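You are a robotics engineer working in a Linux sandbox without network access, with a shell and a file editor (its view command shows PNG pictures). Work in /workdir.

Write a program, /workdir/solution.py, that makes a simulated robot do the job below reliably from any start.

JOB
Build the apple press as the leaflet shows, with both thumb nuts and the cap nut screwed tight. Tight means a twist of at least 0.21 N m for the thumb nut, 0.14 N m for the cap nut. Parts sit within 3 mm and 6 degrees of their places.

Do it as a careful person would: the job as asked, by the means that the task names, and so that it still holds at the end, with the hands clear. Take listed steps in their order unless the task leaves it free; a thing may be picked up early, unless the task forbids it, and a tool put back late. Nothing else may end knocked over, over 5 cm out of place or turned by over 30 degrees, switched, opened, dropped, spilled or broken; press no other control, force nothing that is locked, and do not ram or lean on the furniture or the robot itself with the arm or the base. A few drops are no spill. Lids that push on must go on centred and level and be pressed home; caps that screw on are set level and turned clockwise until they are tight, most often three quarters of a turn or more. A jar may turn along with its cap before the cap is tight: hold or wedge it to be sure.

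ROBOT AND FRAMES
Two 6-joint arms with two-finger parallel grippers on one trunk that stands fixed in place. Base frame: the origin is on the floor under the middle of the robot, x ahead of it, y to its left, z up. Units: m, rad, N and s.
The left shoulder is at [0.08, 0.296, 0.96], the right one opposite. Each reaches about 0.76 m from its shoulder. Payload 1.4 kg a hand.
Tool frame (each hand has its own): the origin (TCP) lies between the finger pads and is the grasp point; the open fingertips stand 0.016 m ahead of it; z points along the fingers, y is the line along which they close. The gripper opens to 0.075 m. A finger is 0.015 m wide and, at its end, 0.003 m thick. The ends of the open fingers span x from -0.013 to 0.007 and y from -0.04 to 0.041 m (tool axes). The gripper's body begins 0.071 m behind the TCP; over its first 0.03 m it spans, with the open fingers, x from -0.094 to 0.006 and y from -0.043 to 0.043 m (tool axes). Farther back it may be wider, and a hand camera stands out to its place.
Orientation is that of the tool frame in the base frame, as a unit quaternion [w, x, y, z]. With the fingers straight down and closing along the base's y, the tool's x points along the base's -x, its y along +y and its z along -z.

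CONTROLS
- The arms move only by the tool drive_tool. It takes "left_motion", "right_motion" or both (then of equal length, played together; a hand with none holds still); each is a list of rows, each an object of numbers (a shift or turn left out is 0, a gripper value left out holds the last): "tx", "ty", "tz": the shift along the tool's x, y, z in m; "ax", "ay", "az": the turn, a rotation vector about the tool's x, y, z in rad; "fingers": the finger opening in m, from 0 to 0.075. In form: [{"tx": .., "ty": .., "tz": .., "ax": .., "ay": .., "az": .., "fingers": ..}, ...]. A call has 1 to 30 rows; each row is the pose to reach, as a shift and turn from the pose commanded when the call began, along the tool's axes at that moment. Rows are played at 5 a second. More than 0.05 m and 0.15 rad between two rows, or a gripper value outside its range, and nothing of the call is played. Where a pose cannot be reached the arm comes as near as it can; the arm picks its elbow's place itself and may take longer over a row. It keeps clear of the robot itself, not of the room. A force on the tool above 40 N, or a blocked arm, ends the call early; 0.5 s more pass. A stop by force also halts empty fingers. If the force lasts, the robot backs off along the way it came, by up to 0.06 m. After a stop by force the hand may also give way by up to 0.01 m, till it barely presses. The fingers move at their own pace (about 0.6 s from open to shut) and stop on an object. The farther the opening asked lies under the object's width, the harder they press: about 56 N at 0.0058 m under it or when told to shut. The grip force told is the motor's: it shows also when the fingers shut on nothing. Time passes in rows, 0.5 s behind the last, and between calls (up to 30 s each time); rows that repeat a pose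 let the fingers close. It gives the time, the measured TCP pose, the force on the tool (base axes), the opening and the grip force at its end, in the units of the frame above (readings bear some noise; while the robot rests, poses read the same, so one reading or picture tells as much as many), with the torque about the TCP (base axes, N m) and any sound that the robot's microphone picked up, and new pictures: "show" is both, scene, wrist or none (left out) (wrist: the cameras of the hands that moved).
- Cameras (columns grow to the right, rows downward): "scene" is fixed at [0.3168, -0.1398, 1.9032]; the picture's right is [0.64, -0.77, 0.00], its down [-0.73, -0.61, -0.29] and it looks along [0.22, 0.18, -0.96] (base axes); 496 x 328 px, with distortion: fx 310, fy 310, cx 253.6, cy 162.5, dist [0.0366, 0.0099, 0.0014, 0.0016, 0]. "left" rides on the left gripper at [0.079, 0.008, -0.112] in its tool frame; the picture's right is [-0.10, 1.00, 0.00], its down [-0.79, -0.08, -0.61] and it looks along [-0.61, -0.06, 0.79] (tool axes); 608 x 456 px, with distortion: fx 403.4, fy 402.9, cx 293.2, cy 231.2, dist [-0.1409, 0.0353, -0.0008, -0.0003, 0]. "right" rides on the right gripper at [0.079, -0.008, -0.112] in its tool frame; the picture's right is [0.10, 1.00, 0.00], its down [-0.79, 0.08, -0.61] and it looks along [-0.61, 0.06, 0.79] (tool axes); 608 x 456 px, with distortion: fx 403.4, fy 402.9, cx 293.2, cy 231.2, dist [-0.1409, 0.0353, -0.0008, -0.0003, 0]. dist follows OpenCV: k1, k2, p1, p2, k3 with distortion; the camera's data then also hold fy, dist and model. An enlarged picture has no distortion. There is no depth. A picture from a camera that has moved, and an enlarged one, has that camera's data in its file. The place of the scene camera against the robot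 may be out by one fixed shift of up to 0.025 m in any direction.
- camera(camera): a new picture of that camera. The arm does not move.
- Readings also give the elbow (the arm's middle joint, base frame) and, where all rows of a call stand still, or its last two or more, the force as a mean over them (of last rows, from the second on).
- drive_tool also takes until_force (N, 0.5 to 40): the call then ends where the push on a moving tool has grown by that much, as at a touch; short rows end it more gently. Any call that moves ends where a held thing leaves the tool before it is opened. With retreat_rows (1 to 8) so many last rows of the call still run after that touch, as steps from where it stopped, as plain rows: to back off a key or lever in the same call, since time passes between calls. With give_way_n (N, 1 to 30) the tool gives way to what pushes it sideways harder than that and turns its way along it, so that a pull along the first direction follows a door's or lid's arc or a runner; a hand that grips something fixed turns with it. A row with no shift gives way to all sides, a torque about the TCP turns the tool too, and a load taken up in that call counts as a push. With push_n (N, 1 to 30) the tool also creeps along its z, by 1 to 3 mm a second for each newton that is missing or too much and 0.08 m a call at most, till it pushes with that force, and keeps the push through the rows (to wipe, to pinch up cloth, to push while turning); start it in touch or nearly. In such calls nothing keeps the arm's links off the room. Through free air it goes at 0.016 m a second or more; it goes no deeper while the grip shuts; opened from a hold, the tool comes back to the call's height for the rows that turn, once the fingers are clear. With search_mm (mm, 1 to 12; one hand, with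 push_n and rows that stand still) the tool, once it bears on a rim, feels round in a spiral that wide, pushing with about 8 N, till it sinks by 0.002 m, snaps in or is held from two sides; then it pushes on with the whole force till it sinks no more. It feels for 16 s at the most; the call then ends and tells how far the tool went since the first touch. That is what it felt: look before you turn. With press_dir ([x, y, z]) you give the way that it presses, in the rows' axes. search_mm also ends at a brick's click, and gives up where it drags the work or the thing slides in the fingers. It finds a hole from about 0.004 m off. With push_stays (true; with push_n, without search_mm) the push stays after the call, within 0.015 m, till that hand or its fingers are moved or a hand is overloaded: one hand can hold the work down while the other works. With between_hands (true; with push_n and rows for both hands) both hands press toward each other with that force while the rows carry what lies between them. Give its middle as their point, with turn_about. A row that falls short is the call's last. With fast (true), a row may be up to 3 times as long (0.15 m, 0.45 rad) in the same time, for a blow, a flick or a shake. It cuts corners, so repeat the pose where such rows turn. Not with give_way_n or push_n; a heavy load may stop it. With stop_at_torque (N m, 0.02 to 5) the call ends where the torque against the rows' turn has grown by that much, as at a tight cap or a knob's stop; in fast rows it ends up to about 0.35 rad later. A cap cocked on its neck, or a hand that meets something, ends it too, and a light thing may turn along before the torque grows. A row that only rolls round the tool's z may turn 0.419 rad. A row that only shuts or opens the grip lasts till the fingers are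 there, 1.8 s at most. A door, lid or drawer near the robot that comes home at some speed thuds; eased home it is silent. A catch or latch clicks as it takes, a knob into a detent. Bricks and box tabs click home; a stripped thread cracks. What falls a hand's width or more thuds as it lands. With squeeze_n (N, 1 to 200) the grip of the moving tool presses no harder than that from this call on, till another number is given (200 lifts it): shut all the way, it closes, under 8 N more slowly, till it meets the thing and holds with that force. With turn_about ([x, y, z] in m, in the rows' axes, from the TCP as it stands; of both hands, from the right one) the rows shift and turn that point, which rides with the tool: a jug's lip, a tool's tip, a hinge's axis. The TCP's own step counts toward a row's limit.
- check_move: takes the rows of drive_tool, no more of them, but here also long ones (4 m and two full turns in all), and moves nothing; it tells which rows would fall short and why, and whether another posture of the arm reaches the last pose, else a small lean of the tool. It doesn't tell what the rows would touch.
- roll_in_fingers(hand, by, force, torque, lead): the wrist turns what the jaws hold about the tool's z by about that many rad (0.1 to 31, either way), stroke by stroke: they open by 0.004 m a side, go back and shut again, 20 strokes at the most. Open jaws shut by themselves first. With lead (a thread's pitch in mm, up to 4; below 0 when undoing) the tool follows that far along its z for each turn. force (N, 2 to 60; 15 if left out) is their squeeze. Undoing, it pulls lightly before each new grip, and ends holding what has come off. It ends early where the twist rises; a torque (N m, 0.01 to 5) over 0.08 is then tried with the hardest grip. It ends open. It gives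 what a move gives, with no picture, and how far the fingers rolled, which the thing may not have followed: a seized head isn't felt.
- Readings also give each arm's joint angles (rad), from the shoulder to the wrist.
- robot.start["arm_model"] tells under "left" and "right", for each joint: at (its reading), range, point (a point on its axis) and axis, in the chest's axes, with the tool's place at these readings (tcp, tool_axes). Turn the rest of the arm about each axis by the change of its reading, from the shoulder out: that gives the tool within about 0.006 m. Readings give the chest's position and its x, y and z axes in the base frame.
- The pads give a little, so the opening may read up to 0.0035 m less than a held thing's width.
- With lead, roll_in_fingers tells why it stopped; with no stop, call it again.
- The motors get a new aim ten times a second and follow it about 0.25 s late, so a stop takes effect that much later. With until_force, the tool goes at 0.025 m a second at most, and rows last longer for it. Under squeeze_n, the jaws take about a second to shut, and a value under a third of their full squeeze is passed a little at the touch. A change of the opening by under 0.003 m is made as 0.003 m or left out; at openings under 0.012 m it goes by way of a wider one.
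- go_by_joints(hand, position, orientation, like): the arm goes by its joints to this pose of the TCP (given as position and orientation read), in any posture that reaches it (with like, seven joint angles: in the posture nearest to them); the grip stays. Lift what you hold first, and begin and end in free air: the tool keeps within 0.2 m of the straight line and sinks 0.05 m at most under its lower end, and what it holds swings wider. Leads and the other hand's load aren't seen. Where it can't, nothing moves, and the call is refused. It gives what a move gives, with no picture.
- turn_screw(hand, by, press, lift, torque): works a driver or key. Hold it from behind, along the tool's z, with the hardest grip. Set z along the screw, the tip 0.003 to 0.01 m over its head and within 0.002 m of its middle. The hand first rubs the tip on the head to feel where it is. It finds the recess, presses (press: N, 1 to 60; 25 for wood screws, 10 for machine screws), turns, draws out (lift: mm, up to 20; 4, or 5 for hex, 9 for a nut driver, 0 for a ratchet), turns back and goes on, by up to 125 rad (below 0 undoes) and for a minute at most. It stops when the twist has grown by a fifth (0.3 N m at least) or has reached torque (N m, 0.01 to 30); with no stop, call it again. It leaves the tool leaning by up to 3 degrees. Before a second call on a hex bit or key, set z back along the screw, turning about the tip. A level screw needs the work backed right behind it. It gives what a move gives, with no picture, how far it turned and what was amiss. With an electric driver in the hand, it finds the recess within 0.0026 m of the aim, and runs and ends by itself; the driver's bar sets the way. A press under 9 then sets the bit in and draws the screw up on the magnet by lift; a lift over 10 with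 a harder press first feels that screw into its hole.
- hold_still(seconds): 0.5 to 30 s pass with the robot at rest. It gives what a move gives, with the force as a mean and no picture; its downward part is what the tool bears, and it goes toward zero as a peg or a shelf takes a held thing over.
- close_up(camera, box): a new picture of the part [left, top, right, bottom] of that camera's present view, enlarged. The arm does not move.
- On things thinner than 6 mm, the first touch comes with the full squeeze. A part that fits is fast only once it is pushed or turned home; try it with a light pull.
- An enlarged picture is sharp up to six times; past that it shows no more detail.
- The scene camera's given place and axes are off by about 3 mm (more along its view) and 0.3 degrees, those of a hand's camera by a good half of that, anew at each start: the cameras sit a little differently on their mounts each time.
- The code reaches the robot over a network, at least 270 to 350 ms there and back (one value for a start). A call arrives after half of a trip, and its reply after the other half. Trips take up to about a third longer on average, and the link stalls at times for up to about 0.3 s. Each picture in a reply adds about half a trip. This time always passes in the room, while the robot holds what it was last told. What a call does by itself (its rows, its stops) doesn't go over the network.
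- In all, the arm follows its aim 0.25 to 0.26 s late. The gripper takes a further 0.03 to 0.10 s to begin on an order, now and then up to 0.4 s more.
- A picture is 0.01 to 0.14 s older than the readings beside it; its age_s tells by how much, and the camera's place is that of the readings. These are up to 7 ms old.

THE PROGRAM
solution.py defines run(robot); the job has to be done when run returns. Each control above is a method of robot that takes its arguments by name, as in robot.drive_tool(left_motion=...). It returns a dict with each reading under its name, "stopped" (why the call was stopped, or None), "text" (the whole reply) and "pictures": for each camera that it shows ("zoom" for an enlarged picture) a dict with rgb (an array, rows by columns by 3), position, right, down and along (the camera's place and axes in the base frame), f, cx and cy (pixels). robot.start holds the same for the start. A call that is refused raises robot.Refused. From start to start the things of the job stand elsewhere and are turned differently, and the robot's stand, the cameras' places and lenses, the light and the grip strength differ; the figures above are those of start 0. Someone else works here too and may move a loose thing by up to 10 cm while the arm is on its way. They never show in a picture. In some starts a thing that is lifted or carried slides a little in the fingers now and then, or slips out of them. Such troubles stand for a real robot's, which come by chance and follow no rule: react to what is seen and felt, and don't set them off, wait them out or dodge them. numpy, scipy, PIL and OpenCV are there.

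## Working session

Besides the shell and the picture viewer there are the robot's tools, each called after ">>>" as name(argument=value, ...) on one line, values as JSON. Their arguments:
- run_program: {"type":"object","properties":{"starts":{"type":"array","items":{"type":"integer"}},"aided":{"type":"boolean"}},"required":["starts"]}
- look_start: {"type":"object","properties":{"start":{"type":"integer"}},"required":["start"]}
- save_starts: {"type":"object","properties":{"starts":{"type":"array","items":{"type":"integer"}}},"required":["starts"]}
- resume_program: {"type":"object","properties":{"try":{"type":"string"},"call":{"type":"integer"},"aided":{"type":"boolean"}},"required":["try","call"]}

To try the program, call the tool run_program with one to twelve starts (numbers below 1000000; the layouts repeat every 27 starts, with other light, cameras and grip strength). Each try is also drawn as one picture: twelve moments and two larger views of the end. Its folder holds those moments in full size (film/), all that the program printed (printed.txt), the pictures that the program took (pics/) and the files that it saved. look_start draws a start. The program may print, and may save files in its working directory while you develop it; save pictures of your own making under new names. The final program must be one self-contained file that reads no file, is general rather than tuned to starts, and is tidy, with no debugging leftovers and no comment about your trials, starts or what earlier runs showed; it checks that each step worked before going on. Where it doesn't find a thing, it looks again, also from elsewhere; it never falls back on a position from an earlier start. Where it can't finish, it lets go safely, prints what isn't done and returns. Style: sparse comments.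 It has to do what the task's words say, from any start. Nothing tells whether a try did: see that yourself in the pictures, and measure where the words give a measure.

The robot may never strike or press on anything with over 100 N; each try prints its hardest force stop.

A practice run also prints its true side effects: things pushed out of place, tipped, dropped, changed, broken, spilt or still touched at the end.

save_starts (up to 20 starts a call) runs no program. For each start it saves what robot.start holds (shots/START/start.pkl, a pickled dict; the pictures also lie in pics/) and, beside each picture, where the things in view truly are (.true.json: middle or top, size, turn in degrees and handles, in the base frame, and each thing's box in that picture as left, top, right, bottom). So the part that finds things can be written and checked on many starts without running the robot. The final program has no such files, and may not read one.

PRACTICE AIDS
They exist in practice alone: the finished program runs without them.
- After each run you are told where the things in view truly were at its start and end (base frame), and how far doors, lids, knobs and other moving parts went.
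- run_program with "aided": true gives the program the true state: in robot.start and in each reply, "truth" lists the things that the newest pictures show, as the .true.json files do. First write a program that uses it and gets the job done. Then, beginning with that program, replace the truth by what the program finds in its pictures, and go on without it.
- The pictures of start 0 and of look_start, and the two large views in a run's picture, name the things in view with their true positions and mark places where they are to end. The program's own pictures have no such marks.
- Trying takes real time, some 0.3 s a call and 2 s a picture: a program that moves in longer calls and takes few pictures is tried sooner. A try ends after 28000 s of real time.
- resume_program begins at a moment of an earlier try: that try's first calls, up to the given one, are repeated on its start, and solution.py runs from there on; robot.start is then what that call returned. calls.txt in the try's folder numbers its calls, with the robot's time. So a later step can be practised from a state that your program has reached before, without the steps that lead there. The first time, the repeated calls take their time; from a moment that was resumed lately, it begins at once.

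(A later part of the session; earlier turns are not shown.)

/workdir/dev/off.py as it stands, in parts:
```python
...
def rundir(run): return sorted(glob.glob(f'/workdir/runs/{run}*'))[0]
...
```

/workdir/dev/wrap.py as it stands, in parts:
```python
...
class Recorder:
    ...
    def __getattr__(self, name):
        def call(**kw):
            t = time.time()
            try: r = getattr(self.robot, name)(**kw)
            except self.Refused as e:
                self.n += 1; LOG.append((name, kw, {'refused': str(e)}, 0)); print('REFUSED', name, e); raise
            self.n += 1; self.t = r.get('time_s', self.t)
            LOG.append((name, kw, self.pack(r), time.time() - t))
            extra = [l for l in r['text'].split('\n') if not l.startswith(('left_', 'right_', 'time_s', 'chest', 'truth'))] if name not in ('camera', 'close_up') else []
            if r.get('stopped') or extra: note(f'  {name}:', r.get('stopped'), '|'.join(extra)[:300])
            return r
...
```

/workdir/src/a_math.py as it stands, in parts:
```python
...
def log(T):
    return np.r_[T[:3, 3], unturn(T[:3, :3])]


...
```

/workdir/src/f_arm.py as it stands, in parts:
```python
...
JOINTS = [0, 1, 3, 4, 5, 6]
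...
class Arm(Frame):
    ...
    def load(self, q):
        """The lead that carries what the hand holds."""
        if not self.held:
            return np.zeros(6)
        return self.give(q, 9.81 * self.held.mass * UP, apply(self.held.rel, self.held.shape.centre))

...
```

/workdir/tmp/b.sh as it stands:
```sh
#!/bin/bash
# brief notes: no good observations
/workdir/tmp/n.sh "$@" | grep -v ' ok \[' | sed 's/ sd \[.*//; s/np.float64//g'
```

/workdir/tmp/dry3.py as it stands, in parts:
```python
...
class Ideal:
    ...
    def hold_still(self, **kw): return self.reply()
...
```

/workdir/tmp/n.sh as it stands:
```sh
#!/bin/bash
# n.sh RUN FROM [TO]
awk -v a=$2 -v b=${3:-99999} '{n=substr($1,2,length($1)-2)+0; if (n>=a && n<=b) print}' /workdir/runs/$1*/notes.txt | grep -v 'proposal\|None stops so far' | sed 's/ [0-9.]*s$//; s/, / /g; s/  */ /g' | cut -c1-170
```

```bash
cd /workdir && tmp/b.sh 030_start3 432 | cut -c1-220; grep truth runs/030_start3/notes.txt | grep -v '0.748' | cut -c1-160
```

```text
[432] 0s STEP nut1
[432] 0s plan 32.5 85.71898233588594 -34.281017664114046
[433] 801s drive_tool: None right joints allow a turn about the tool's z of: [2.094 -2.094]
[435] 804s drive_tool: None right joints allow a turn about the tool's z of: [2.094 -2.094]
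[437] 807s drive_tool: None right joints allow a turn about the tool's z of: [2.094 -2.094]
[437] 807s reach miss [1.9 1.3 0.9] [0.0 -0.3 -0.0]
[438] 808s drive_tool: None right joints allow a turn about the tool's z of: [2.094 -2.094]
[438] 808s closed 29.0 of 29.5 56.9
[439] 810s drive_tool: None right joints allow a turn about the tool's z of: [2.094 -2.094]
[440] 815s drive_tool: None left joints allow a turn about the tool's z of: [2.094 -2.269]
[441] 820s drive_tool: None right joints allow a turn about the tool's z of: [0.175 -0.873]
[441] 820s stand by -0.68 [(1.33) (1.12) (0.98) (0.94)]
[442] 824s drive_tool: None left joints allow a turn about the tool's z of: [2.793 -1.396]
[444] 824s error [-0.0 -1.4 25.7 0.1 0.3 -0.6]
[445] 828s drive_tool: None right joints allow a turn about the tool's z of: [0.698 -0.873]
[446] 829s drive_tool: None right joints allow a turn about the tool's z of: [0.698 -0.873]
[448] 829s error [-0.7 1.2 21.0 -1.0 -0.1 0.3]
[448] 829s trim [-0.7 1.1 0.0 0.3 0.5 0.3] at 11.0
[449] 833s drive_tool: None right joints allow a turn about the tool's z of: [0.698 -0.873]
[449] 833s nudge [ 0. 0. 0. 0. 4. 26.9] [ 0. 0. 0. 0.2 1.9 22.8]
[449] 833s trim [-0.4 0.2 0.0 -0.4 0.4 1.4] at 11.1
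[449] 833s STEP nut2
[450] 834s drive_tool: None right joints allow a turn about the tool's z of: [0.524 -0.873]
[450] 834s swung to 2.0 0.5 [-0.3 0.1 8.9 -0.1 0.5 1.4]
[452] 834s error [-0.4 -0.3 8.9 -0.1 0.4 1.4]
[452] 834s truth {'name': 'thumb nut' 'centre': [0.568 -0.198 0.748] 'size': [0.029 0.029 0.017] 'yaw': -73.0 'tilt': 0 'foot_top_z': [0.74 0.757]}
[452] 834s truth {'name': 'thumb nut' 'centre': [0.514 -0.086 0.96] 'size': [0.029 0.029 0.017] 'yaw': 12.0 'tilt': 0 'foot_top_z': [0.952 0.969]}
[453] 838s drive_tool: None right joints allow a turn about the tool's z of: [0.524 -0.873]
[453] 838s swung to 0.0 4 [-0.2 -0.3 8.8 0.2 0.4 1.4]
[455] 838s error [-0.3 -0.3 8.8 0.0 0.4 1.4]
[455] 838s truth {'name': 'thumb nut' 'centre': [0.568 -0.198 0.748] 'size': [0.029 0.029 0.017] 'yaw': -73.0 'tilt': 0 'foot_top_z': [0.74 0.757]}
[455] 838s truth {'name': 'thumb nut' 'centre': [0.514 -0.086 0.96] 'size': [0.029 0.029 0.017] 'yaw': 12.0 'tilt': 0 'foot_top_z': [0.951 0.969]}
[456] 846s drive_tool: None right joints allow a turn about the tool's z of: [0.873 -0.873]
[456] 846s stroke 0 None turned -119.3 of -120 lag [ 1. 7. -22. 10. -7. -9.] [-0.01 0.17 0.13] [-8.9 -7.7 -2.0] [-0.1 2.9 7.5 0.9 0.6 -117.9]
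[457] 847s drive_tool: None right joints allow a turn about the tool's z of: [0.873 -3.142]
[458] 848s drive_tool: None right joints allow a turn about the tool's z of: [0.873 -3.142]
[460] 848s error [-0.1 -0.1 8.5 0.2 -0.2 -118.4]
[460] 848s truth {'name': 'thumb nut' 'centre': [0.568 -0.198 0.748] 'size': [0.029 0.029 0.017] 'yaw': -73.0 'tilt': 0 'foot_top_z': [0.74 0.757]}
[460] 848s truth {'name': 'thumb nut' 'centre': [0.514 -0.086 0.96] 'size': [0.029 0.029 0.017] 'yaw': -108.0 'tilt': 0 'foot_top_z': [0.951 0.968]}
[461] 855s drive_tool: None right joints allow a turn about the tool's z of: [0.873 -0.873]
[461] 855s back [-1.8 -0. -1. ]
[462] 856s drive_tool: None right joints allow a turn about the tool's z of: [0.873 -0.873]
[462] 856s closed 29.0 of 29.5 57.1
[463] 865s drive_tool: None right joints allow a turn about the tool's z of: [0.873 -0.698]
[463] 865s stroke 1 None turned -120.1 of -120 lag [-1. 1. -7. -5. -8. 3.] [0.2 0.03 0.13] [-9.7 -7.9 1.0] [-0.1 -0.1 8.5 0.2 -0.2 -118.4]
[464] 866s drive_tool: None right joints allow a turn about the tool's z of: [0.873 -0.873]
[465] 868s drive_tool: None right joints allow a turn about the tool's z of: [0.873 -0.873]
[467] 868s error [-0.3 -0.7 7.8 0.1 -0.5 -118.4]
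[467] 868s truth {'name': 'thumb nut' 'centre': [0.568 -0.198 0.748] 'size': [0.029 0.029 0.017] 'yaw': -73.0 'tilt': 0 'foot_top_z': [0.74 0.757]}
[467] 868s truth {'name': 'thumb nut' 'centre': [0.514 -0.086 0.959] 'size': [0.029 0.029 0.017] 'yaw': 132.0 'tilt': 0 'foot_top_z': [0.951 0.968]}
[468] 874s drive_tool: None right joints allow a turn about the tool's z of: [0.873 -0.873]
[468] 874s back [-1.1 0.8 1.1]
[469] 876s drive_tool: None right joints allow a turn about the tool's z of: [0.873 -0.873]
[469] 876s closed 29.0 of 29.5 57.4
[470] 884s drive_tool: None right joints allow a turn about the tool's z of: [0.873 -0.698]
[470] 884s stroke 2 None turned -120.0 of -120 lag [ -2. -7. 11. -15. -12. 1.] [0.12 0.1 0.14] [-10.0 -8.1 0.2] [-0.3 -0.7 7.8 0.1 -0.5 -118.4]
[471] 885s drive_tool: None right joints allow a turn about the tool's z of: [0.873 -0.524]
[472] 887s drive_tool: None right joints allow a turn about the tool's z of: [0.873 -0.524]
[474] 887s error [-0.7 -1.5 6.9 -0.1 -0.3 -118.8]
[474] 887s truth {'name': 'thumb nut' 'centre': [0.568 -0.198 0.748] 'size': [0.029 0.029 0.017] 'yaw': -73.0 'tilt': 0 'foot_top_z': [0.74 0.757]}
[474] 887s truth {'name': 'thumb nut' 'centre': [0.514 -0.086 0.959] 'size': [0.029 0.029 0.017] 'yaw': 12.0 'tilt': 0 'foot_top_z': [0.95 0.967]}
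[475] 893s drive_tool: None right joints allow a turn about the tool's z of: [0.873 -0.873]
[475] 893s back [-0.8 -0. -0.4]
[476] 894s drive_tool: None right joints allow a turn about the tool's z of: [0.873 -0.873]
[476] 894s closed 29.0 of 29.5 56.9
[477] 904s drive_tool: None right joints allow a turn about the tool's z of: [0.873 -0.698]
[477] 904s stroke 3 None turned -119.8 of -120 lag [ -3. -0. -0. -7. -14. -4.] [0.06 0.17 0.11] [-7.6 -6.7 0.7] [-0.7 -1.5 6.9 -0.1 -0.3 -118.8]
[478] 904s drive_tool: None right joints allow a turn about the tool's z of: [0.873 -0.698]
[479] 906s drive_tool: None right joints allow a turn about the tool's z of: [0.873 -0.698]
[481] 906s error [-0.7 -1.7 6.3 -0.1 -0.3 -119.1]
[481] 906s truth {'name': 'thumb nut' 'centre': [0.568 -0.198 0.748] 'size': [0.029 0.029 0.017] 'yaw': -73.0 'tilt': 0 'foot_top_z': [0.74 0.757]}
[481] 906s truth {'name': 'thumb nut' 'centre': [0.514 -0.086 0.958] 'size': [0.029 0.029 0.017] 'yaw': -107.0 'tilt': 0 'foot_top_z': [0.95 0.967]}
[482] 913s drive_tool: None right joints allow a turn about the tool's z of: [0.873 -0.873]
[482] 913s back [0.4 0.2 1.3]
[483] 914s drive_tool: None right joints allow a turn about the tool's z of: [0.873 -0.873]
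[483] 914s closed 29.0 of 29.5 57.1
[484] 922s drive_tool: None right joints allow a turn about the tool's z of: [0.873 -0.873]
[484] 922s stroke 4 None turned -119.7 of -120 lag [ -1. 7. -15. 6. -10. -5.] [0.02 0.18 0.13] [-10.0 -8.0 -0.5] [-0.7 -1.7 6.3 -0.1 -0.3 -119.1]
[485] 924s drive_tool: None right joints allow a turn about the tool's z of: [0.873 -3.142]
[486] 925s drive_tool: None right joints allow a turn about the tool's z of: [0.873 -3.142]
[488] 925s error [-0.6 -1.6 5.8 -0.1 -0.5 -119.5]
[488] 925s truth {'name': 'thumb nut' 'centre': [0.568 -0.198 0.748] 'size': [0.029 0.029 0.017] 'yaw': -73.0 'tilt': 0 'foot_top_z': [0.74 0.757]}
[488] 925s truth {'name': 'thumb nut' 'centre': [0.514 -0.086 0.958] 'size': [0.029 0.029 0.017] 'yaw': 133.0 'tilt': 0 'foot_top_z': [0.949 0.966]}
[489] 932s drive_tool: None right joints allow a turn about the tool's z of: [0.873 -0.873]
[489] 932s back [-1.4 -0.2 0.3]
[490] 933s drive_tool: None right joints allow a turn about the tool's z of: [0.873 -0.873]
[490] 933s closed 29.0 of 29.5 56.8
[491] 941s drive_tool: None right joints allow a turn about the tool's z of: [0.873 -3.316]
[491] 941s stroke 5 None turned -119.8 of -120 lag [ 0. 0. 1. -7. -8. -3.] [0.01 0.18 0.1] [-7.7 -7.1 0.1] [-0.6 -1.6 5.8 -0.1 -0.5 -119.5]
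[492] 942s drive_tool: None right joints allow a turn about the tool's z of: [0.873 -3.142]
[493] 943s drive_tool: None right joints allow a turn about the tool's z of: [0.873 -3.142]
[495] 943s error [-0.8 -1.7 5.3 -0.3 -0.3 -119.4]
[495] 943s truth {'name': 'thumb nut' 'centre': [0.568 -0.198 0.748] 'size': [0.029 0.029 0.017] 'yaw': -73.0 'tilt': 0 'foot_top_z': [0.74 0.757]}
[495] 943s truth {'name': 'thumb nut' 'centre': [0.514 -0.086 0.957] 'size': [0.029 0.029 0.017] 'yaw': 14.0 'tilt': 0 'foot_top_z': [0.949 0.966]}
[496] 950s drive_tool: None right joints allow a turn about the tool's z of: [3.316 -0.873]
[496] 950s back [-1.1 -0.1 -0.8]
[497] 952s drive_tool: None right joints allow a turn about the tool's z of: [3.316 -0.873]
[497] 952s closed 29.0 of 29.5 57.0
[498] 960s drive_tool: None right joints allow a turn about the tool's z of: [0.873 -0.873]
[498] 960s stroke 6 None turned -119.9 of -120 lag [ -4. -9. 18. -20. -17. -3.] [0.12 0.14 0.15] [-10.1 -8.7 -0.4] [-0.8 -1.7 5.3 -0.3 -0.3 -119.4]
[499] 961s drive_tool: None right joints allow a turn about the tool's z of: [0.873 -0.873]
[500] 962s drive_tool: None right joints allow a turn about the tool's z of: [0.873 -0.873]
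[502] 962s error [-0.8 -1.7 4.8 -0.3 -0.4 -119.1]
[502] 962s truth {'name': 'thumb nut' 'centre': [0.568 -0.198 0.748] 'size': [0.029 0.029 0.017] 'yaw': -73.0 'tilt': 0 'foot_top_z': [0.74 0.757]}
[502] 962s truth {'name': 'thumb nut' 'centre': [0.514 -0.086 0.957] 'size': [0.029 0.029 0.017] 'yaw': -105.0 'tilt': 0 'foot_top_z': [0.948 0.965]}
[503] 969s drive_tool: None right joints allow a turn about the tool's z of: [0.873 -0.873]
[503] 969s back [-1.7 -0. 0.1]
[504] 970s drive_tool: None right joints allow a turn about the tool's z of: [0.873 -0.873]
[504] 970s closed 29.0 of 29.5 57.1
[505] 978s drive_tool: None right joints allow a turn about the tool's z of: [0.873 -0.873]
[505] 978s stroke 7 None turned -119.8 of -120 lag [ -1. 1. -6. -1. -11. -3.] [0.09 0.03 0.1] [-10.2 -9.0 -0.8] [-0.8 -1.7 4.8 -0.3 -0.4 -119.1]
[506] 979s drive_tool: None right joints allow a turn about the tool's z of: [0.873 -0.873]
[507] 980s drive_tool: None right joints allow a turn about the tool's z of: [0.873 -0.873]
[509] 980s error [-0.8 -1.8 4.3 -0.4 -0.3 -118.8]
[509] 980s truth {'name': 'thumb nut' 'centre': [0.568 -0.198 0.748] 'size': [0.029 0.029 0.017] 'yaw': -73.0 'tilt': 0 'foot_top_z': [0.74 0.757]}
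[509] 980s truth {'name': 'thumb nut' 'centre': [0.514 -0.086 0.956] 'size': [0.029 0.029 0.017] 'yaw': 136.0 'tilt': 0 'foot_top_z': [0.948 0.965]}
[510] 987s drive_tool: None right joints allow a turn about the tool's z of: [0.873 -0.873]
[510] 987s back [-0.6 0.1 1.3]
[511] 989s drive_tool: None right joints allow a turn about the tool's z of: [0.873 -0.873]
[511] 989s closed 28.7 of 29.5 56.8
[512] 996s drive_tool: None right joints allow a turn about the tool's z of: [0.873 -3.316]
[512] 996s stroke 8 None turned -119.5 of -120 lag [ 0. 6. -19. 11. -5. -9.] [0.05 0.08 0.11] [-9.4 -8.1 -0.1] [-0.8 -1.8 4.3 -0.4 -0.3 -118.8]
[513] 997s drive_tool: None right joints allow a turn about the tool's z of: [0.873 -3.142]
[514] 998s drive_tool: None right joints allow a turn about the tool's z of: [0.873 -3.142]
[516] 998s error [-0.6 -1.5 3.9 -0.3 -0.2 -118.9]
[516] 998s truth {'name': 'thumb nut' 'centre': [0.568 -0.198 0.748] 'size': [0.029 0.029 0.017] 'yaw': -73.0 'tilt': 0 'foot_top_z': [0.74 0.757]}
[516] 998s truth {'name': 'thumb nut' 'centre': [0.514 -0.086 0.956] 'size': [0.029 0.029 0.017] 'yaw': 18.0 'tilt': 0 'foot_top_z': [0.947 0.964]}
[517] 1005s drive_tool: None right joints allow a turn about the tool's z of: [0.873 -0.873]
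[517] 1005s back [-0.3 -0. -0. ]
[518] 1007s drive_tool: None right joints allow a turn about the tool's z of: [0.873 -0.873]
[518] 1007s closed 28.7 of 29.5 57.3
[452] 834s    truth {'name': 'thumb nut', 'centre': [0.514, -0.086, 0.96], 'size': [0.029, 0.029, 0.017], 'yaw': 12.0, 'tilt': 0, 'foot_top_z': [0.952, 0.969]}
[455] 838s    truth {'name': 'thumb nut', 'centre': [0.514, -0.086, 0.96], 'size': [0.029, 0.029, 0.017], 'yaw': 12.0, 'tilt': 0, 'foot_top_z': [0.951, 0.969]}
[460] 848s    truth {'name': 'thumb nut', 'centre': [0.514, -0.086, 0.96], 'size': [0.029, 0.029, 0.017], 'yaw': -108.0, 'tilt': 0, 'foot_top_z': [0.951, 0.968]
[467] 868s    truth {'name': 'thumb nut', 'centre': [0.514, -0.086, 0.959], 'size': [0.029, 0.029, 0.017], 'yaw': 132.0, 'tilt': 0, 'foot_top_z': [0.951, 0.968]
[474] 887s    truth {'name': 'thumb nut', 'centre': [0.514, -0.086, 0.959], 'size': [0.029, 0.029, 0.017], 'yaw': 12.0, 'tilt': 0, 'foot_top_z': [0.95, 0.967]}
[481] 906s    truth {'name': 'thumb nut', 'centre': [0.514, -0.086, 0.958], 'size': [0.029, 0.029, 0.017], 'yaw': -107.0, 'tilt': 0, 'foot_top_z': [0.95, 0.967]
[488] 925s    truth {'name': 'thumb nut', 'centre': [0.514, -0.086, 0.958], 'size': [0.029, 0.029, 0.017], 'yaw': 133.0, 'tilt': 0, 'foot_top_z': [0.949, 0.966]
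[495] 943s    truth {'name': 'thumb nut', 'centre': [0.514, -0.086, 0.957], 'size': [0.029, 0.029, 0.017], 'yaw': 14.0, 'tilt': 0, 'foot_top_z': [0.949, 0.966]}
[502] 962s    truth {'name': 'thumb nut', 'centre': [0.514, -0.086, 0.957], 'size': [0.029, 0.029, 0.017], 'yaw': -105.0, 'tilt': 0, 'foot_top_z': [0.948, 0.965
[509] 980s    truth {'name': 'thumb nut', 'centre': [0.514, -0.086, 0.956], 'size': [0.029, 0.029, 0.017], 'yaw': 136.0, 'tilt': 0, 'foot_top_z': [0.948, 0.965]
[516] 998s    truth {'name': 'thumb nut', 'centre': [0.514, -0.086, 0.956], 'size': [0.029, 0.029, 0.017], 'yaw': 18.0, 'tilt': 0, 'foot_top_z': [0.947, 0.964]}
```

View /workdir/runs/030_start3/film.png

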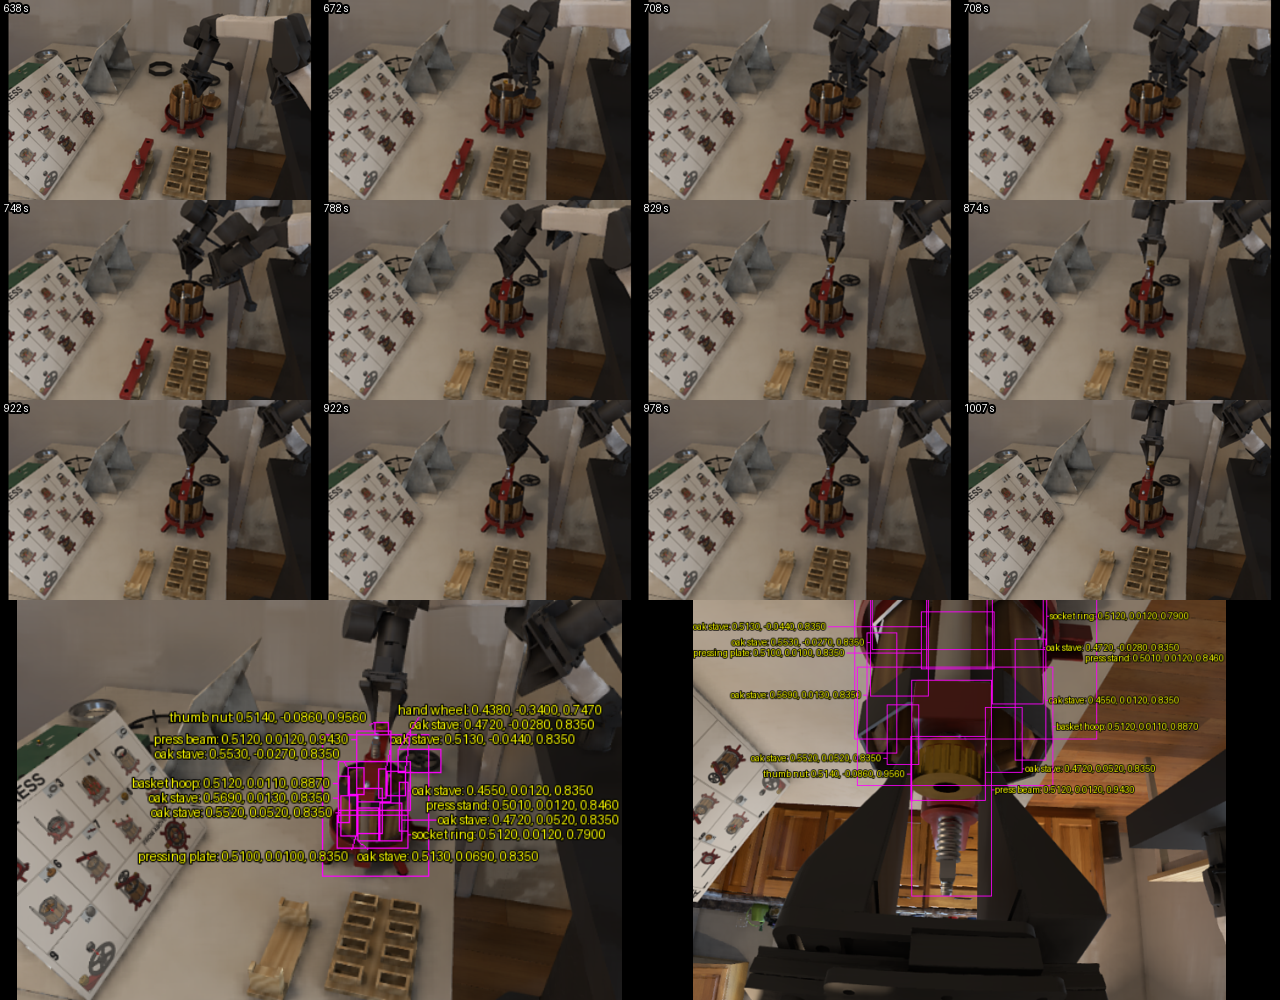

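```bash
cd /workdir && sed -i "s/if not l.startswith(('left_', 'right_', 'time_s', 'chest', 'truth'))/if not l.startswith(('left_', 'right_', 'time_s', 'chest', 'truth', 'left joints', 'right joints', 'stops so far'))/" dev/wrap.py && cat > tmp/h3.py <<'E'
exec(open('/workdir/dev/off.py').read())
L,M=pickle.load(open(rundir('030_start3')+'/log.pkl','rb'))
t0=0
for i,(n,kw,r,t) in enumerate(L[1:42],433):
    rows=kw.get('right_motion') or kw.get('left_motion') or []
    if 'time_s' in r: print(i,n,len(rows),round(r['time_s']-t0,1),'real',round(t,1), np.array(r['right_joint angles'])[JOINTS]); t0=r['time_s']
    else: print(i,n,'real',round(t,1))
print(L[0][2]['arm_model']['right']['range'])
E
python tmp/h3.py
```

```text
433 drive_tool 19 800.8 real 8.1 [0.03  0.66  1.768 0.098 1.593 0.012]
434 close_up real 1.7
435 drive_tool 6 2.8 real 3.0 [0.045 0.684 1.784 0.056 1.599 0.023]
436 close_up real 1.4
437 drive_tool 7 3.0 real 2.5 [ 0.037  0.747  1.792 -0.016  1.599  0.023]
438 drive_tool 1 1.3 real 2.4 [ 0.035  0.747  1.792 -0.017  1.6    0.024]
439 drive_tool 7 2.2 real 5.6 [0.035 0.677 1.768 0.077 1.6   0.028]
440 drive_tool 17 4.6 real 9.4 [0.035 0.675 1.766 0.077 1.6   0.028]
441 drive_tool 22 5.5 real 11.5 [ 0.351  0.84   0.606  1.386  1.056 -1.084]
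442 drive_tool 15 4.1 real 9.0 [ 0.351  0.841  0.606  1.386  1.056 -1.086]
443 close_up real 2.1
444 close_up real 2.7
445 drive_tool 9 4.1 real 6.2 [ 0.351  0.759  0.766  1.283  1.054 -1.094]
446 drive_tool 1 1.0 real 2.1 [ 0.353  0.757  0.777  1.279  1.054 -1.093]
447 close_up real 2.7
448 close_up real 2.6
449 drive_tool 5 3.2 real 3.8 [ 0.351  0.757  0.778  1.278  1.052 -1.117]
450 drive_tool 5 1.9 real 4.1 [ 0.351  0.792  0.766  1.286  1.051 -1.117]
451 close_up real 2.3
452 close_up real 3.8
453 drive_tool 5 3.1 real 9.2 [ 0.351  0.801  0.749  1.299  1.051 -1.119]
454 close_up real 2.5
455 close_up real 3.5
456 drive_tool 26 8.3 real 35.6 [0.552 0.771 0.805 1.248 2.066 1.035]
457 drive_tool 1 1.0 real 4.6 [0.55  0.771 0.803 1.25  2.068 1.033]
458 drive_tool 2 1.4 real 4.0 [0.55  0.771 0.801 1.251 2.068 1.033]
459 close_up real 2.1
460 close_up real 2.3
461 drive_tool 22 6.6 real 9.1 [ 0.34   0.766  0.824  1.253  1.051 -1.098]
462 drive_tool 1 1.3 real 4.2 [ 0.339  0.778  0.799  1.265  1.051 -1.107]
463 drive_tool 26 9.2 real 43.8 [0.559 0.787 0.787 1.276 2.075 1.072]
464 drive_tool 1 1.1 real 5.6 [0.559 0.789 0.777 1.283 2.075 1.075]
465 drive_tool 2 1.4 real 4.1 [0.559 0.789 0.777 1.283 2.075 1.075]
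466 close_up real 2.1
467 close_up real 2.2
468 drive_tool 22 6.6 real 8.2 [ 0.342  0.761  0.827  1.244  1.054 -1.091]
469 drive_tool 1 1.4 real 4.7 [ 0.34   0.768  0.817  1.25   1.054 -1.096]
470 drive_tool 26 8.1 real 40.2 [0.559 0.799 0.761 1.295 2.077 1.079]
471 drive_tool 1 1.2 real 5.6 [0.559 0.803 0.749 1.304 2.077 1.079]
472 drive_tool 2 1.4 real 2.9 [0.559 0.81  0.74  1.311 2.077 1.084]
473 close_up real 2.1
[[-2.58309, 3.01942], [-1.53589, 2.05949], [0.0, 0.0], [0.03491, 3.05433], [-1.53589, 1.53589], [0.03491, 3.10669], [-2.05949, 2.05949]]
```

```bash
cd /workdir && cat > solution.py <<'E'
import time, os
def run(robot):
    t = time.time()
    robot.hold_still(seconds=20)
    print(time.strftime('%H:%M:%S', time.gmtime(t)), round(time.time() - t, 1), os.cpu_count(), os.uname()[1])
E
hostname
```

```text
bash: hostname: command not found
```

>>> run_program(starts=[0,1,3,7,8,9], aided=true)

```text
start 0: the program ran to its end; ended at 21 s after 1 calls; force stops 0; side effects: none; picture: runs/031_start0/film.png
truly, at the start (base frame, m): press stand middle [0.566, 0.017, 0.846], turned -90.0 degrees; socket ring middle [0.656, -0.206, 0.75], turned -86.0 degrees; oak stave middle [0.45, 0.342, 0.805], turned -102.0 degrees; oak stave middle [0.518, 0.328, 0.805], turned -102.0 degrees; oak stave middle [0.44, 0.293, 0.805], turned -102.0 degrees; oak stave middle [0.508, 0.279, 0.805], turned -102.0 degrees; oak stave middle [0.498, 0.23, 0.805], turned -102.0 degrees; oak stave middle [0.43, 0.244, 0.805], turned -102.0 degrees; oak stave middle [0.42, 0.195, 0.805], turned -102.0 degrees; oak stave middle [0.488, 0.181, 0.805], turned -102.0 degrees; basket hoop middle [0.729, -0.4, 0.753], turned -85.0 degrees; pressing plate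 middle [0.449, -0.183, 0.774], turned -94.0 degrees; press beam middle [0.665, 0.283, 0.808], turned -116.0 degrees; hand wheel middle [0.438, -0.387, 0.747], turned -75.0 degrees; thumb nut middle [0.431, -0.091, 0.748], turned -86.0 degrees; thumb nut middle [0.533, -0.271, 0.748], turned -58.0 degrees
truly, at the end (base frame, m): press stand middle [0.566, 0.017, 0.846], turned -90.0 degrees; socket ring middle [0.656, -0.206, 0.75], turned -86.0 degrees; oak stave middle [0.45, 0.342, 0.805], turned -102.0 degrees; oak stave middle [0.518, 0.328, 0.805], turned -102.0 degrees; oak stave middle [0.44, 0.293, 0.805], turned -102.0 degrees; oak stave middle [0.508, 0.279, 0.805], turned -102.0 degrees; oak stave middle [0.498, 0.23, 0.805], turned -102.0 degrees; oak stave middle [0.43, 0.244, 0.805], turned -102.0 degrees; oak stave middle [0.42, 0.195, 0.805], turned -102.0 degrees; oak stave middle [0.488, 0.181, 0.805], turned -102.0 degrees; basket hoop middle [0.729, -0.4, 0.753], turned -85.0 degrees; pressing plate middle [0.449, -0.183, 0.774], turned -94.0 degrees; press beam middle [0.665, 0.283, 0.808], turned -116.0 degrees; hand wheel middle [0.438, -0.387, 0.747], turned -75.0 degrees; thumb nut middle [0.431, -0.091, 0.748], turned -86.0 degrees; thumb nut middle [0.533, -0.271, 0.748], turned -58.0 degrees
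14:15:01 22.1 2 vm

start 1: the program ran to its end; ended at 21 s after 1 calls; force stops 0; side effects: none; picture: runs/031_start1/film.png
truly, at the start (base frame, m): press stand middle [0.64, -0.041, 0.846], turned -93.0 degrees; socket ring middle [0.674, -0.285, 0.75], turned -91.0 degrees; oak stave middle [0.418, 0.318, 0.805], turned -71.0 degrees; oak stave middle [0.484, 0.341, 0.805], turned -71.0 degrees; oak stave middle [0.434, 0.271, 0.805], turned -71.0 degrees; oak stave middle [0.5, 0.294, 0.805], turned -71.0 degrees; oak stave middle [0.516, 0.246, 0.805], turned -71.0 degrees; oak stave middle [0.45, 0.224, 0.805], turned -71.0 degrees; oak stave middle [0.466, 0.176, 0.805], turned -71.0 degrees; oak stave middle [0.533, 0.199, 0.805], turned -71.0 degrees; basket hoop middle [0.693, -0.454, 0.753], turned -115.0 degrees; pressing plate middle [0.455, -0.164, 0.774], turned -94.0 degrees; press beam middle [0.648, 0.222, 0.808], turned -91.0 degrees; hand wheel middle [0.44, -0.404, 0.747], turned -79.0 degrees; thumb nut middle [0.567, -0.234, 0.748], turned -100.0 degrees; thumb nut middle [0.539, -0.29, 0.748], turned -110.0 degrees
truly, at the end (base frame, m): press stand middle [0.64, -0.041, 0.846], turned -93.0 degrees; socket ring middle [0.674, -0.285, 0.75], turned -91.0 degrees; oak stave middle [0.418, 0.318, 0.805], turned -71.0 degrees; oak stave middle [0.484, 0.341, 0.805], turned -71.0 degrees; oak stave middle [0.434, 0.271, 0.805], turned -71.0 degrees; oak stave middle [0.5, 0.294, 0.805], turned -71.0 degrees; oak stave middle [0.516, 0.246, 0.805], turned -71.0 degrees; oak stave middle [0.45, 0.224, 0.805], turned -71.0 degrees; oak stave middle [0.466, 0.176, 0.805], turned -71.0 degrees; oak stave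 middle [0.533, 0.199, 0.805], turned -71.0 degrees; basket hoop middle [0.693, -0.454, 0.753], turned -115.0 degrees; pressing plate middle [0.455, -0.164, 0.774], turned -94.0 degrees; press beam middle [0.648, 0.222, 0.808], turned -91.0 degrees; hand wheel middle [0.44, -0.404, 0.747], turned -79.0 degrees; thumb nut middle [0.567, -0.234, 0.748], turned -100.0 degrees; thumb nut middle [0.539, -0.29, 0.748], turned -110.0 degrees
14:15:01 22.8 2 vm

start 3: the program ran to its end; ended at 21 s after 1 calls; force stops 0; side effects: none; picture: runs/031_start3/film.png
truly, at the start (base frame, m): press stand middle [0.612, 0.012, 0.846], turned -94.0 degrees; socket ring middle [0.707, -0.209, 0.75], turned -93.0 degrees; oak stave middle [0.428, 0.347, 0.805], turned -91.0 degrees; oak stave middle [0.498, 0.346, 0.805], turned -91.0 degrees; oak stave middle [0.427, 0.297, 0.805], turned -91.0 degrees; oak stave middle [0.497, 0.296, 0.805], turned -91.0 degrees; oak stave middle [0.496, 0.246, 0.805], turned -91.0 degrees; oak stave middle [0.426, 0.247, 0.805], turned -91.0 degrees; oak stave middle [0.425, 0.197, 0.805], turned -91.0 degrees; oak stave middle [0.495, 0.196, 0.805], turned -91.0 degrees; basket hoop middle [0.715, -0.399, 0.753], turned -78.0 degrees; pressing plate middle [0.42, -0.14, 0.774], turned -97.0 degrees; press beam middle [0.612, 0.325, 0.808], turned -92.0 degrees; hand wheel middle [0.438, -0.34, 0.747], turned -70.0 degrees; thumb nut middle [0.568, -0.198, 0.748], turned -73.0 degrees; thumb nut middle [0.553, -0.286, 0.748], turned -76.0 degrees
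truly, at the end (base frame, m): press stand middle [0.612, 0.012, 0.846], turned -94.0 degrees; socket ring middle [0.707, -0.209, 0.75], turned -93.0 degrees; oak stave middle [0.428, 0.347, 0.805], turned -91.0 degrees; oak stave middle [0.498, 0.346, 0.805], turned -91.0 degrees; oak stave middle [0.427, 0.297, 0.805], turned -91.0 degrees; oak stave middle [0.497, 0.296, 0.805], turned -91.0 degrees; oak stave middle [0.496, 0.246, 0.805], turned -91.0 degrees; oak stave middle [0.426, 0.247, 0.805], turned -91.0 degrees; oak stave middle [0.425, 0.197, 0.805], turned -91.0 degrees; oak stave middle [0.495, 0.196, 0.805], turned -91.0 degrees; basket hoop middle [0.715, -0.399, 0.753], turned -78.0 degrees; pressing plate middle [0.42, -0.14, 0.774], turned -97.0 degrees; press beam middle [0.612, 0.325, 0.808], turned -92.0 degrees; hand wheel middle [0.438, -0.34, 0.747], turned -70.0 degrees; thumb nut middle [0.568, -0.198, 0.748], turned -73.0 degrees; thumb nut middle [0.553, -0.286, 0.748], turned -76.0 degrees
14:14:58 23.0 2 vm

start 7: the program ran to its end; ended at 21 s after 1 calls; force stops 0; side effects: none; picture: runs/031_start7/film.png
truly, at the start (base frame, m): press stand middle [0.603, -0.019, 0.846], turned -90.0 degrees; socket ring middle [0.667, -0.221, 0.75], turned -90.0 degrees; oak stave middle [0.448, 0.339, 0.805], turned -91.0 degrees; oak stave middle [0.518, 0.338, 0.805], turned -91.0 degrees; oak stave middle [0.447, 0.289, 0.805], turned -91.0 degrees; oak stave middle [0.517, 0.288, 0.805], turned -91.0 degrees; oak stave middle [0.516, 0.238, 0.805], turned -91.0 degrees; oak stave middle [0.446, 0.239, 0.805], turned -91.0 degrees; oak stave middle [0.445, 0.189, 0.805], turned -91.0 degrees; oak stave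 middle [0.515, 0.188, 0.805], turned -91.0 degrees; basket hoop middle [0.689, -0.433, 0.753], turned -134.0 degrees; pressing plate middle [0.42, -0.169, 0.774], turned -104.0 degrees; press beam middle [0.672, 0.259, 0.808], turned -121.0 degrees; hand wheel middle [0.442, -0.361, 0.747], turned -75.0 degrees; thumb nut middle [0.555, -0.214, 0.748], turned -88.0 degrees; thumb nut middle [0.553, -0.287, 0.748], turned -97.0 degrees
truly, at the end (base frame, m): press stand middle [0.603, -0.019, 0.846], turned -90.0 degrees; socket ring middle [0.667, -0.221, 0.75], turned -90.0 degrees; oak stave middle [0.448, 0.339, 0.805], turned -91.0 degrees; oak stave middle [0.518, 0.338, 0.805], turned -91.0 degrees; oak stave middle [0.447, 0.289, 0.805], turned -91.0 degrees; oak stave middle [0.517, 0.288, 0.805], turned -91.0 degrees; oak stave middle [0.516, 0.238, 0.805], turned -91.0 degrees; oak stave middle [0.446, 0.239, 0.805], turned -91.0 degrees; oak stave middle [0.445, 0.189, 0.805], turned -91.0 degrees; oak stave middle [0.515, 0.188, 0.805], turned -91.0 degrees; basket hoop middle [0.689, -0.433, 0.753], turned -134.0 degrees; pressing plate middle [0.42, -0.169, 0.774], turned -104.0 degrees; press beam middle [0.672, 0.259, 0.808], turned -121.0 degrees; hand wheel middle [0.442, -0.361, 0.747], turned -75.0 degrees; thumb nut middle [0.555, -0.214, 0.748], turned -88.0 degrees; thumb nut middle [0.553, -0.287, 0.748], turned -97.0 degrees
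14:14:57 23.2 2 vm

start 8: the program ran to its end; ended at 21 s after 1 calls; force stops 0; side effects: none; picture: runs/031_start8/film.png
truly, at the start (base frame, m): press stand middle [0.655, -0.052, 0.846], turned -77.0 degrees; socket ring middle [0.664, -0.299, 0.75], turned -78.0 degrees; oak stave middle [0.444, 0.287, 0.805], turned -77.0 degrees; oak stave middle [0.512, 0.303, 0.805], turned -77.0 degrees; oak stave middle [0.455, 0.239, 0.805], turned -77.0 degrees; oak stave middle [0.523, 0.254, 0.805], turned -77.0 degrees; oak stave middle [0.534, 0.205, 0.805], turned -77.0 degrees; oak stave middle [0.466, 0.19, 0.805], turned -77.0 degrees; oak stave middle [0.477, 0.141, 0.805], turned -77.0 degrees; oak stave middle [0.545, 0.157, 0.805], turned -77.0 degrees; basket hoop middle [0.684, -0.493, 0.753], turned -70.0 degrees; pressing plate middle [0.409, -0.227, 0.774], turned -94.0 degrees; press beam middle [0.696, 0.256, 0.808], turned -113.0 degrees; hand wheel middle [0.438, -0.39, 0.747], turned -70.0 degrees; thumb nut middle [0.45, -0.124, 0.748], turned -120.0 degrees; thumb nut middle [0.524, -0.251, 0.748], turned -107.0 degrees
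truly, at the end (base frame, m): press stand middle [0.655, -0.052, 0.846], turned -77.0 degrees; socket ring middle [0.664, -0.299, 0.75], turned -78.0 degrees; oak stave middle [0.444, 0.287, 0.805], turned -77.0 degrees; oak stave middle [0.512, 0.303, 0.805], turned -77.0 degrees; oak stave middle [0.455, 0.239, 0.805], turned -77.0 degrees; oak stave middle [0.523, 0.254, 0.805], turned -77.0 degrees; oak stave middle [0.534, 0.205, 0.805], turned -77.0 degrees; oak stave middle [0.466, 0.19, 0.805], turned -77.0 degrees; oak stave middle [0.477, 0.141, 0.805], turned -77.0 degrees; oak stave middle [0.545, 0.157, 0.805], turned -77.0 degrees; basket hoop middle [0.684, -0.493, 0.753], turned -70.0 degrees; pressing plate middle [0.409, -0.227, 0.774], turned -94.0 degrees; press beam middle [0.696, 0.256, 0.808], turned -113.0 degrees; hand wheel middle [0.438, -0.39, 0.747], turned -70.0 degrees; thumb nut middle [0.45, -0.124, 0.748], turned -120.0 degrees; thumb nut middle [0.524, -0.251, 0.748], turned -107.0 degrees
14:15:42 20.7 2 vm

start 9: the program ran to its end; ended at 21 s after 1 calls; force stops 0; side effects: none; picture: runs/031_start9/film.png
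truly, at the start (base frame, m): press stand middle [0.609, 0.035, 0.846], turned -88.0 degrees; socket ring middle [0.658, -0.185, 0.75], turned -99.0 degrees; oak stave middle [0.45, 0.363, 0.805], turned -105.0 degrees; oak stave middle [0.518, 0.345, 0.805], turned -105.0 degrees; oak stave middle [0.437, 0.314, 0.805], turned -105.0 degrees; oak stave middle [0.505, 0.297, 0.805], turned -105.0 degrees; oak stave middle [0.492, 0.248, 0.805], turned -105.0 degrees; oak stave middle [0.425, 0.266, 0.805], turned -105.0 degrees; oak stave middle [0.412, 0.218, 0.805], turned -105.0 degrees; oak stave middle [0.48, 0.2, 0.805], turned -105.0 degrees; basket hoop middle [0.726, -0.355, 0.753], turned -79.0 degrees; pressing plate middle [0.448, -0.15, 0.774], turned -92.0 degrees; press beam middle [0.619, 0.369, 0.808], turned -87.0 degrees; hand wheel middle [0.438, -0.29, 0.747], turned -70.0 degrees; thumb nut middle [0.41, -0.06, 0.748], turned -61.0 degrees; thumb nut middle [0.542, -0.193, 0.748], turned -101.0 degrees
truly, at the end (base frame, m): press stand middle [0.609, 0.035, 0.846], turned -88.0 degrees; socket ring middle [0.658, -0.185, 0.75], turned -99.0 degrees; oak stave middle [0.45, 0.363, 0.805], turned -105.0 degrees; oak stave middle [0.518, 0.345, 0.805], turned -105.0 degrees; oak stave middle [0.437, 0.314, 0.805], turned -105.0 degrees; oak stave middle [0.505, 0.297, 0.805], turned -105.0 degrees; oak stave middle [0.492, 0.248, 0.805], turned -105.0 degrees; oak stave middle [0.425, 0.266, 0.805], turned -105.0 degrees; oak stave middle [0.412, 0.218, 0.805], turned -105.0 degrees; oak stave middle [0.48, 0.2, 0.805], turned -105.0 degrees; basket hoop middle [0.726, -0.355, 0.753], turned -79.0 degrees; pressing plate middle [0.448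, -0.15, 0.774], turned -92.0 degrees; press beam middle [0.619, 0.369, 0.808], turned -87.0 degrees; hand wheel middle [0.438, -0.29, 0.747], turned -70.0 degrees; thumb nut middle [0.41, -0.06, 0.748], turned -61.0 degrees; thumb nut middle [0.542, -0.193, 0.748], turned -101.0 degrees
14:15:41 21.4 2 vm
```

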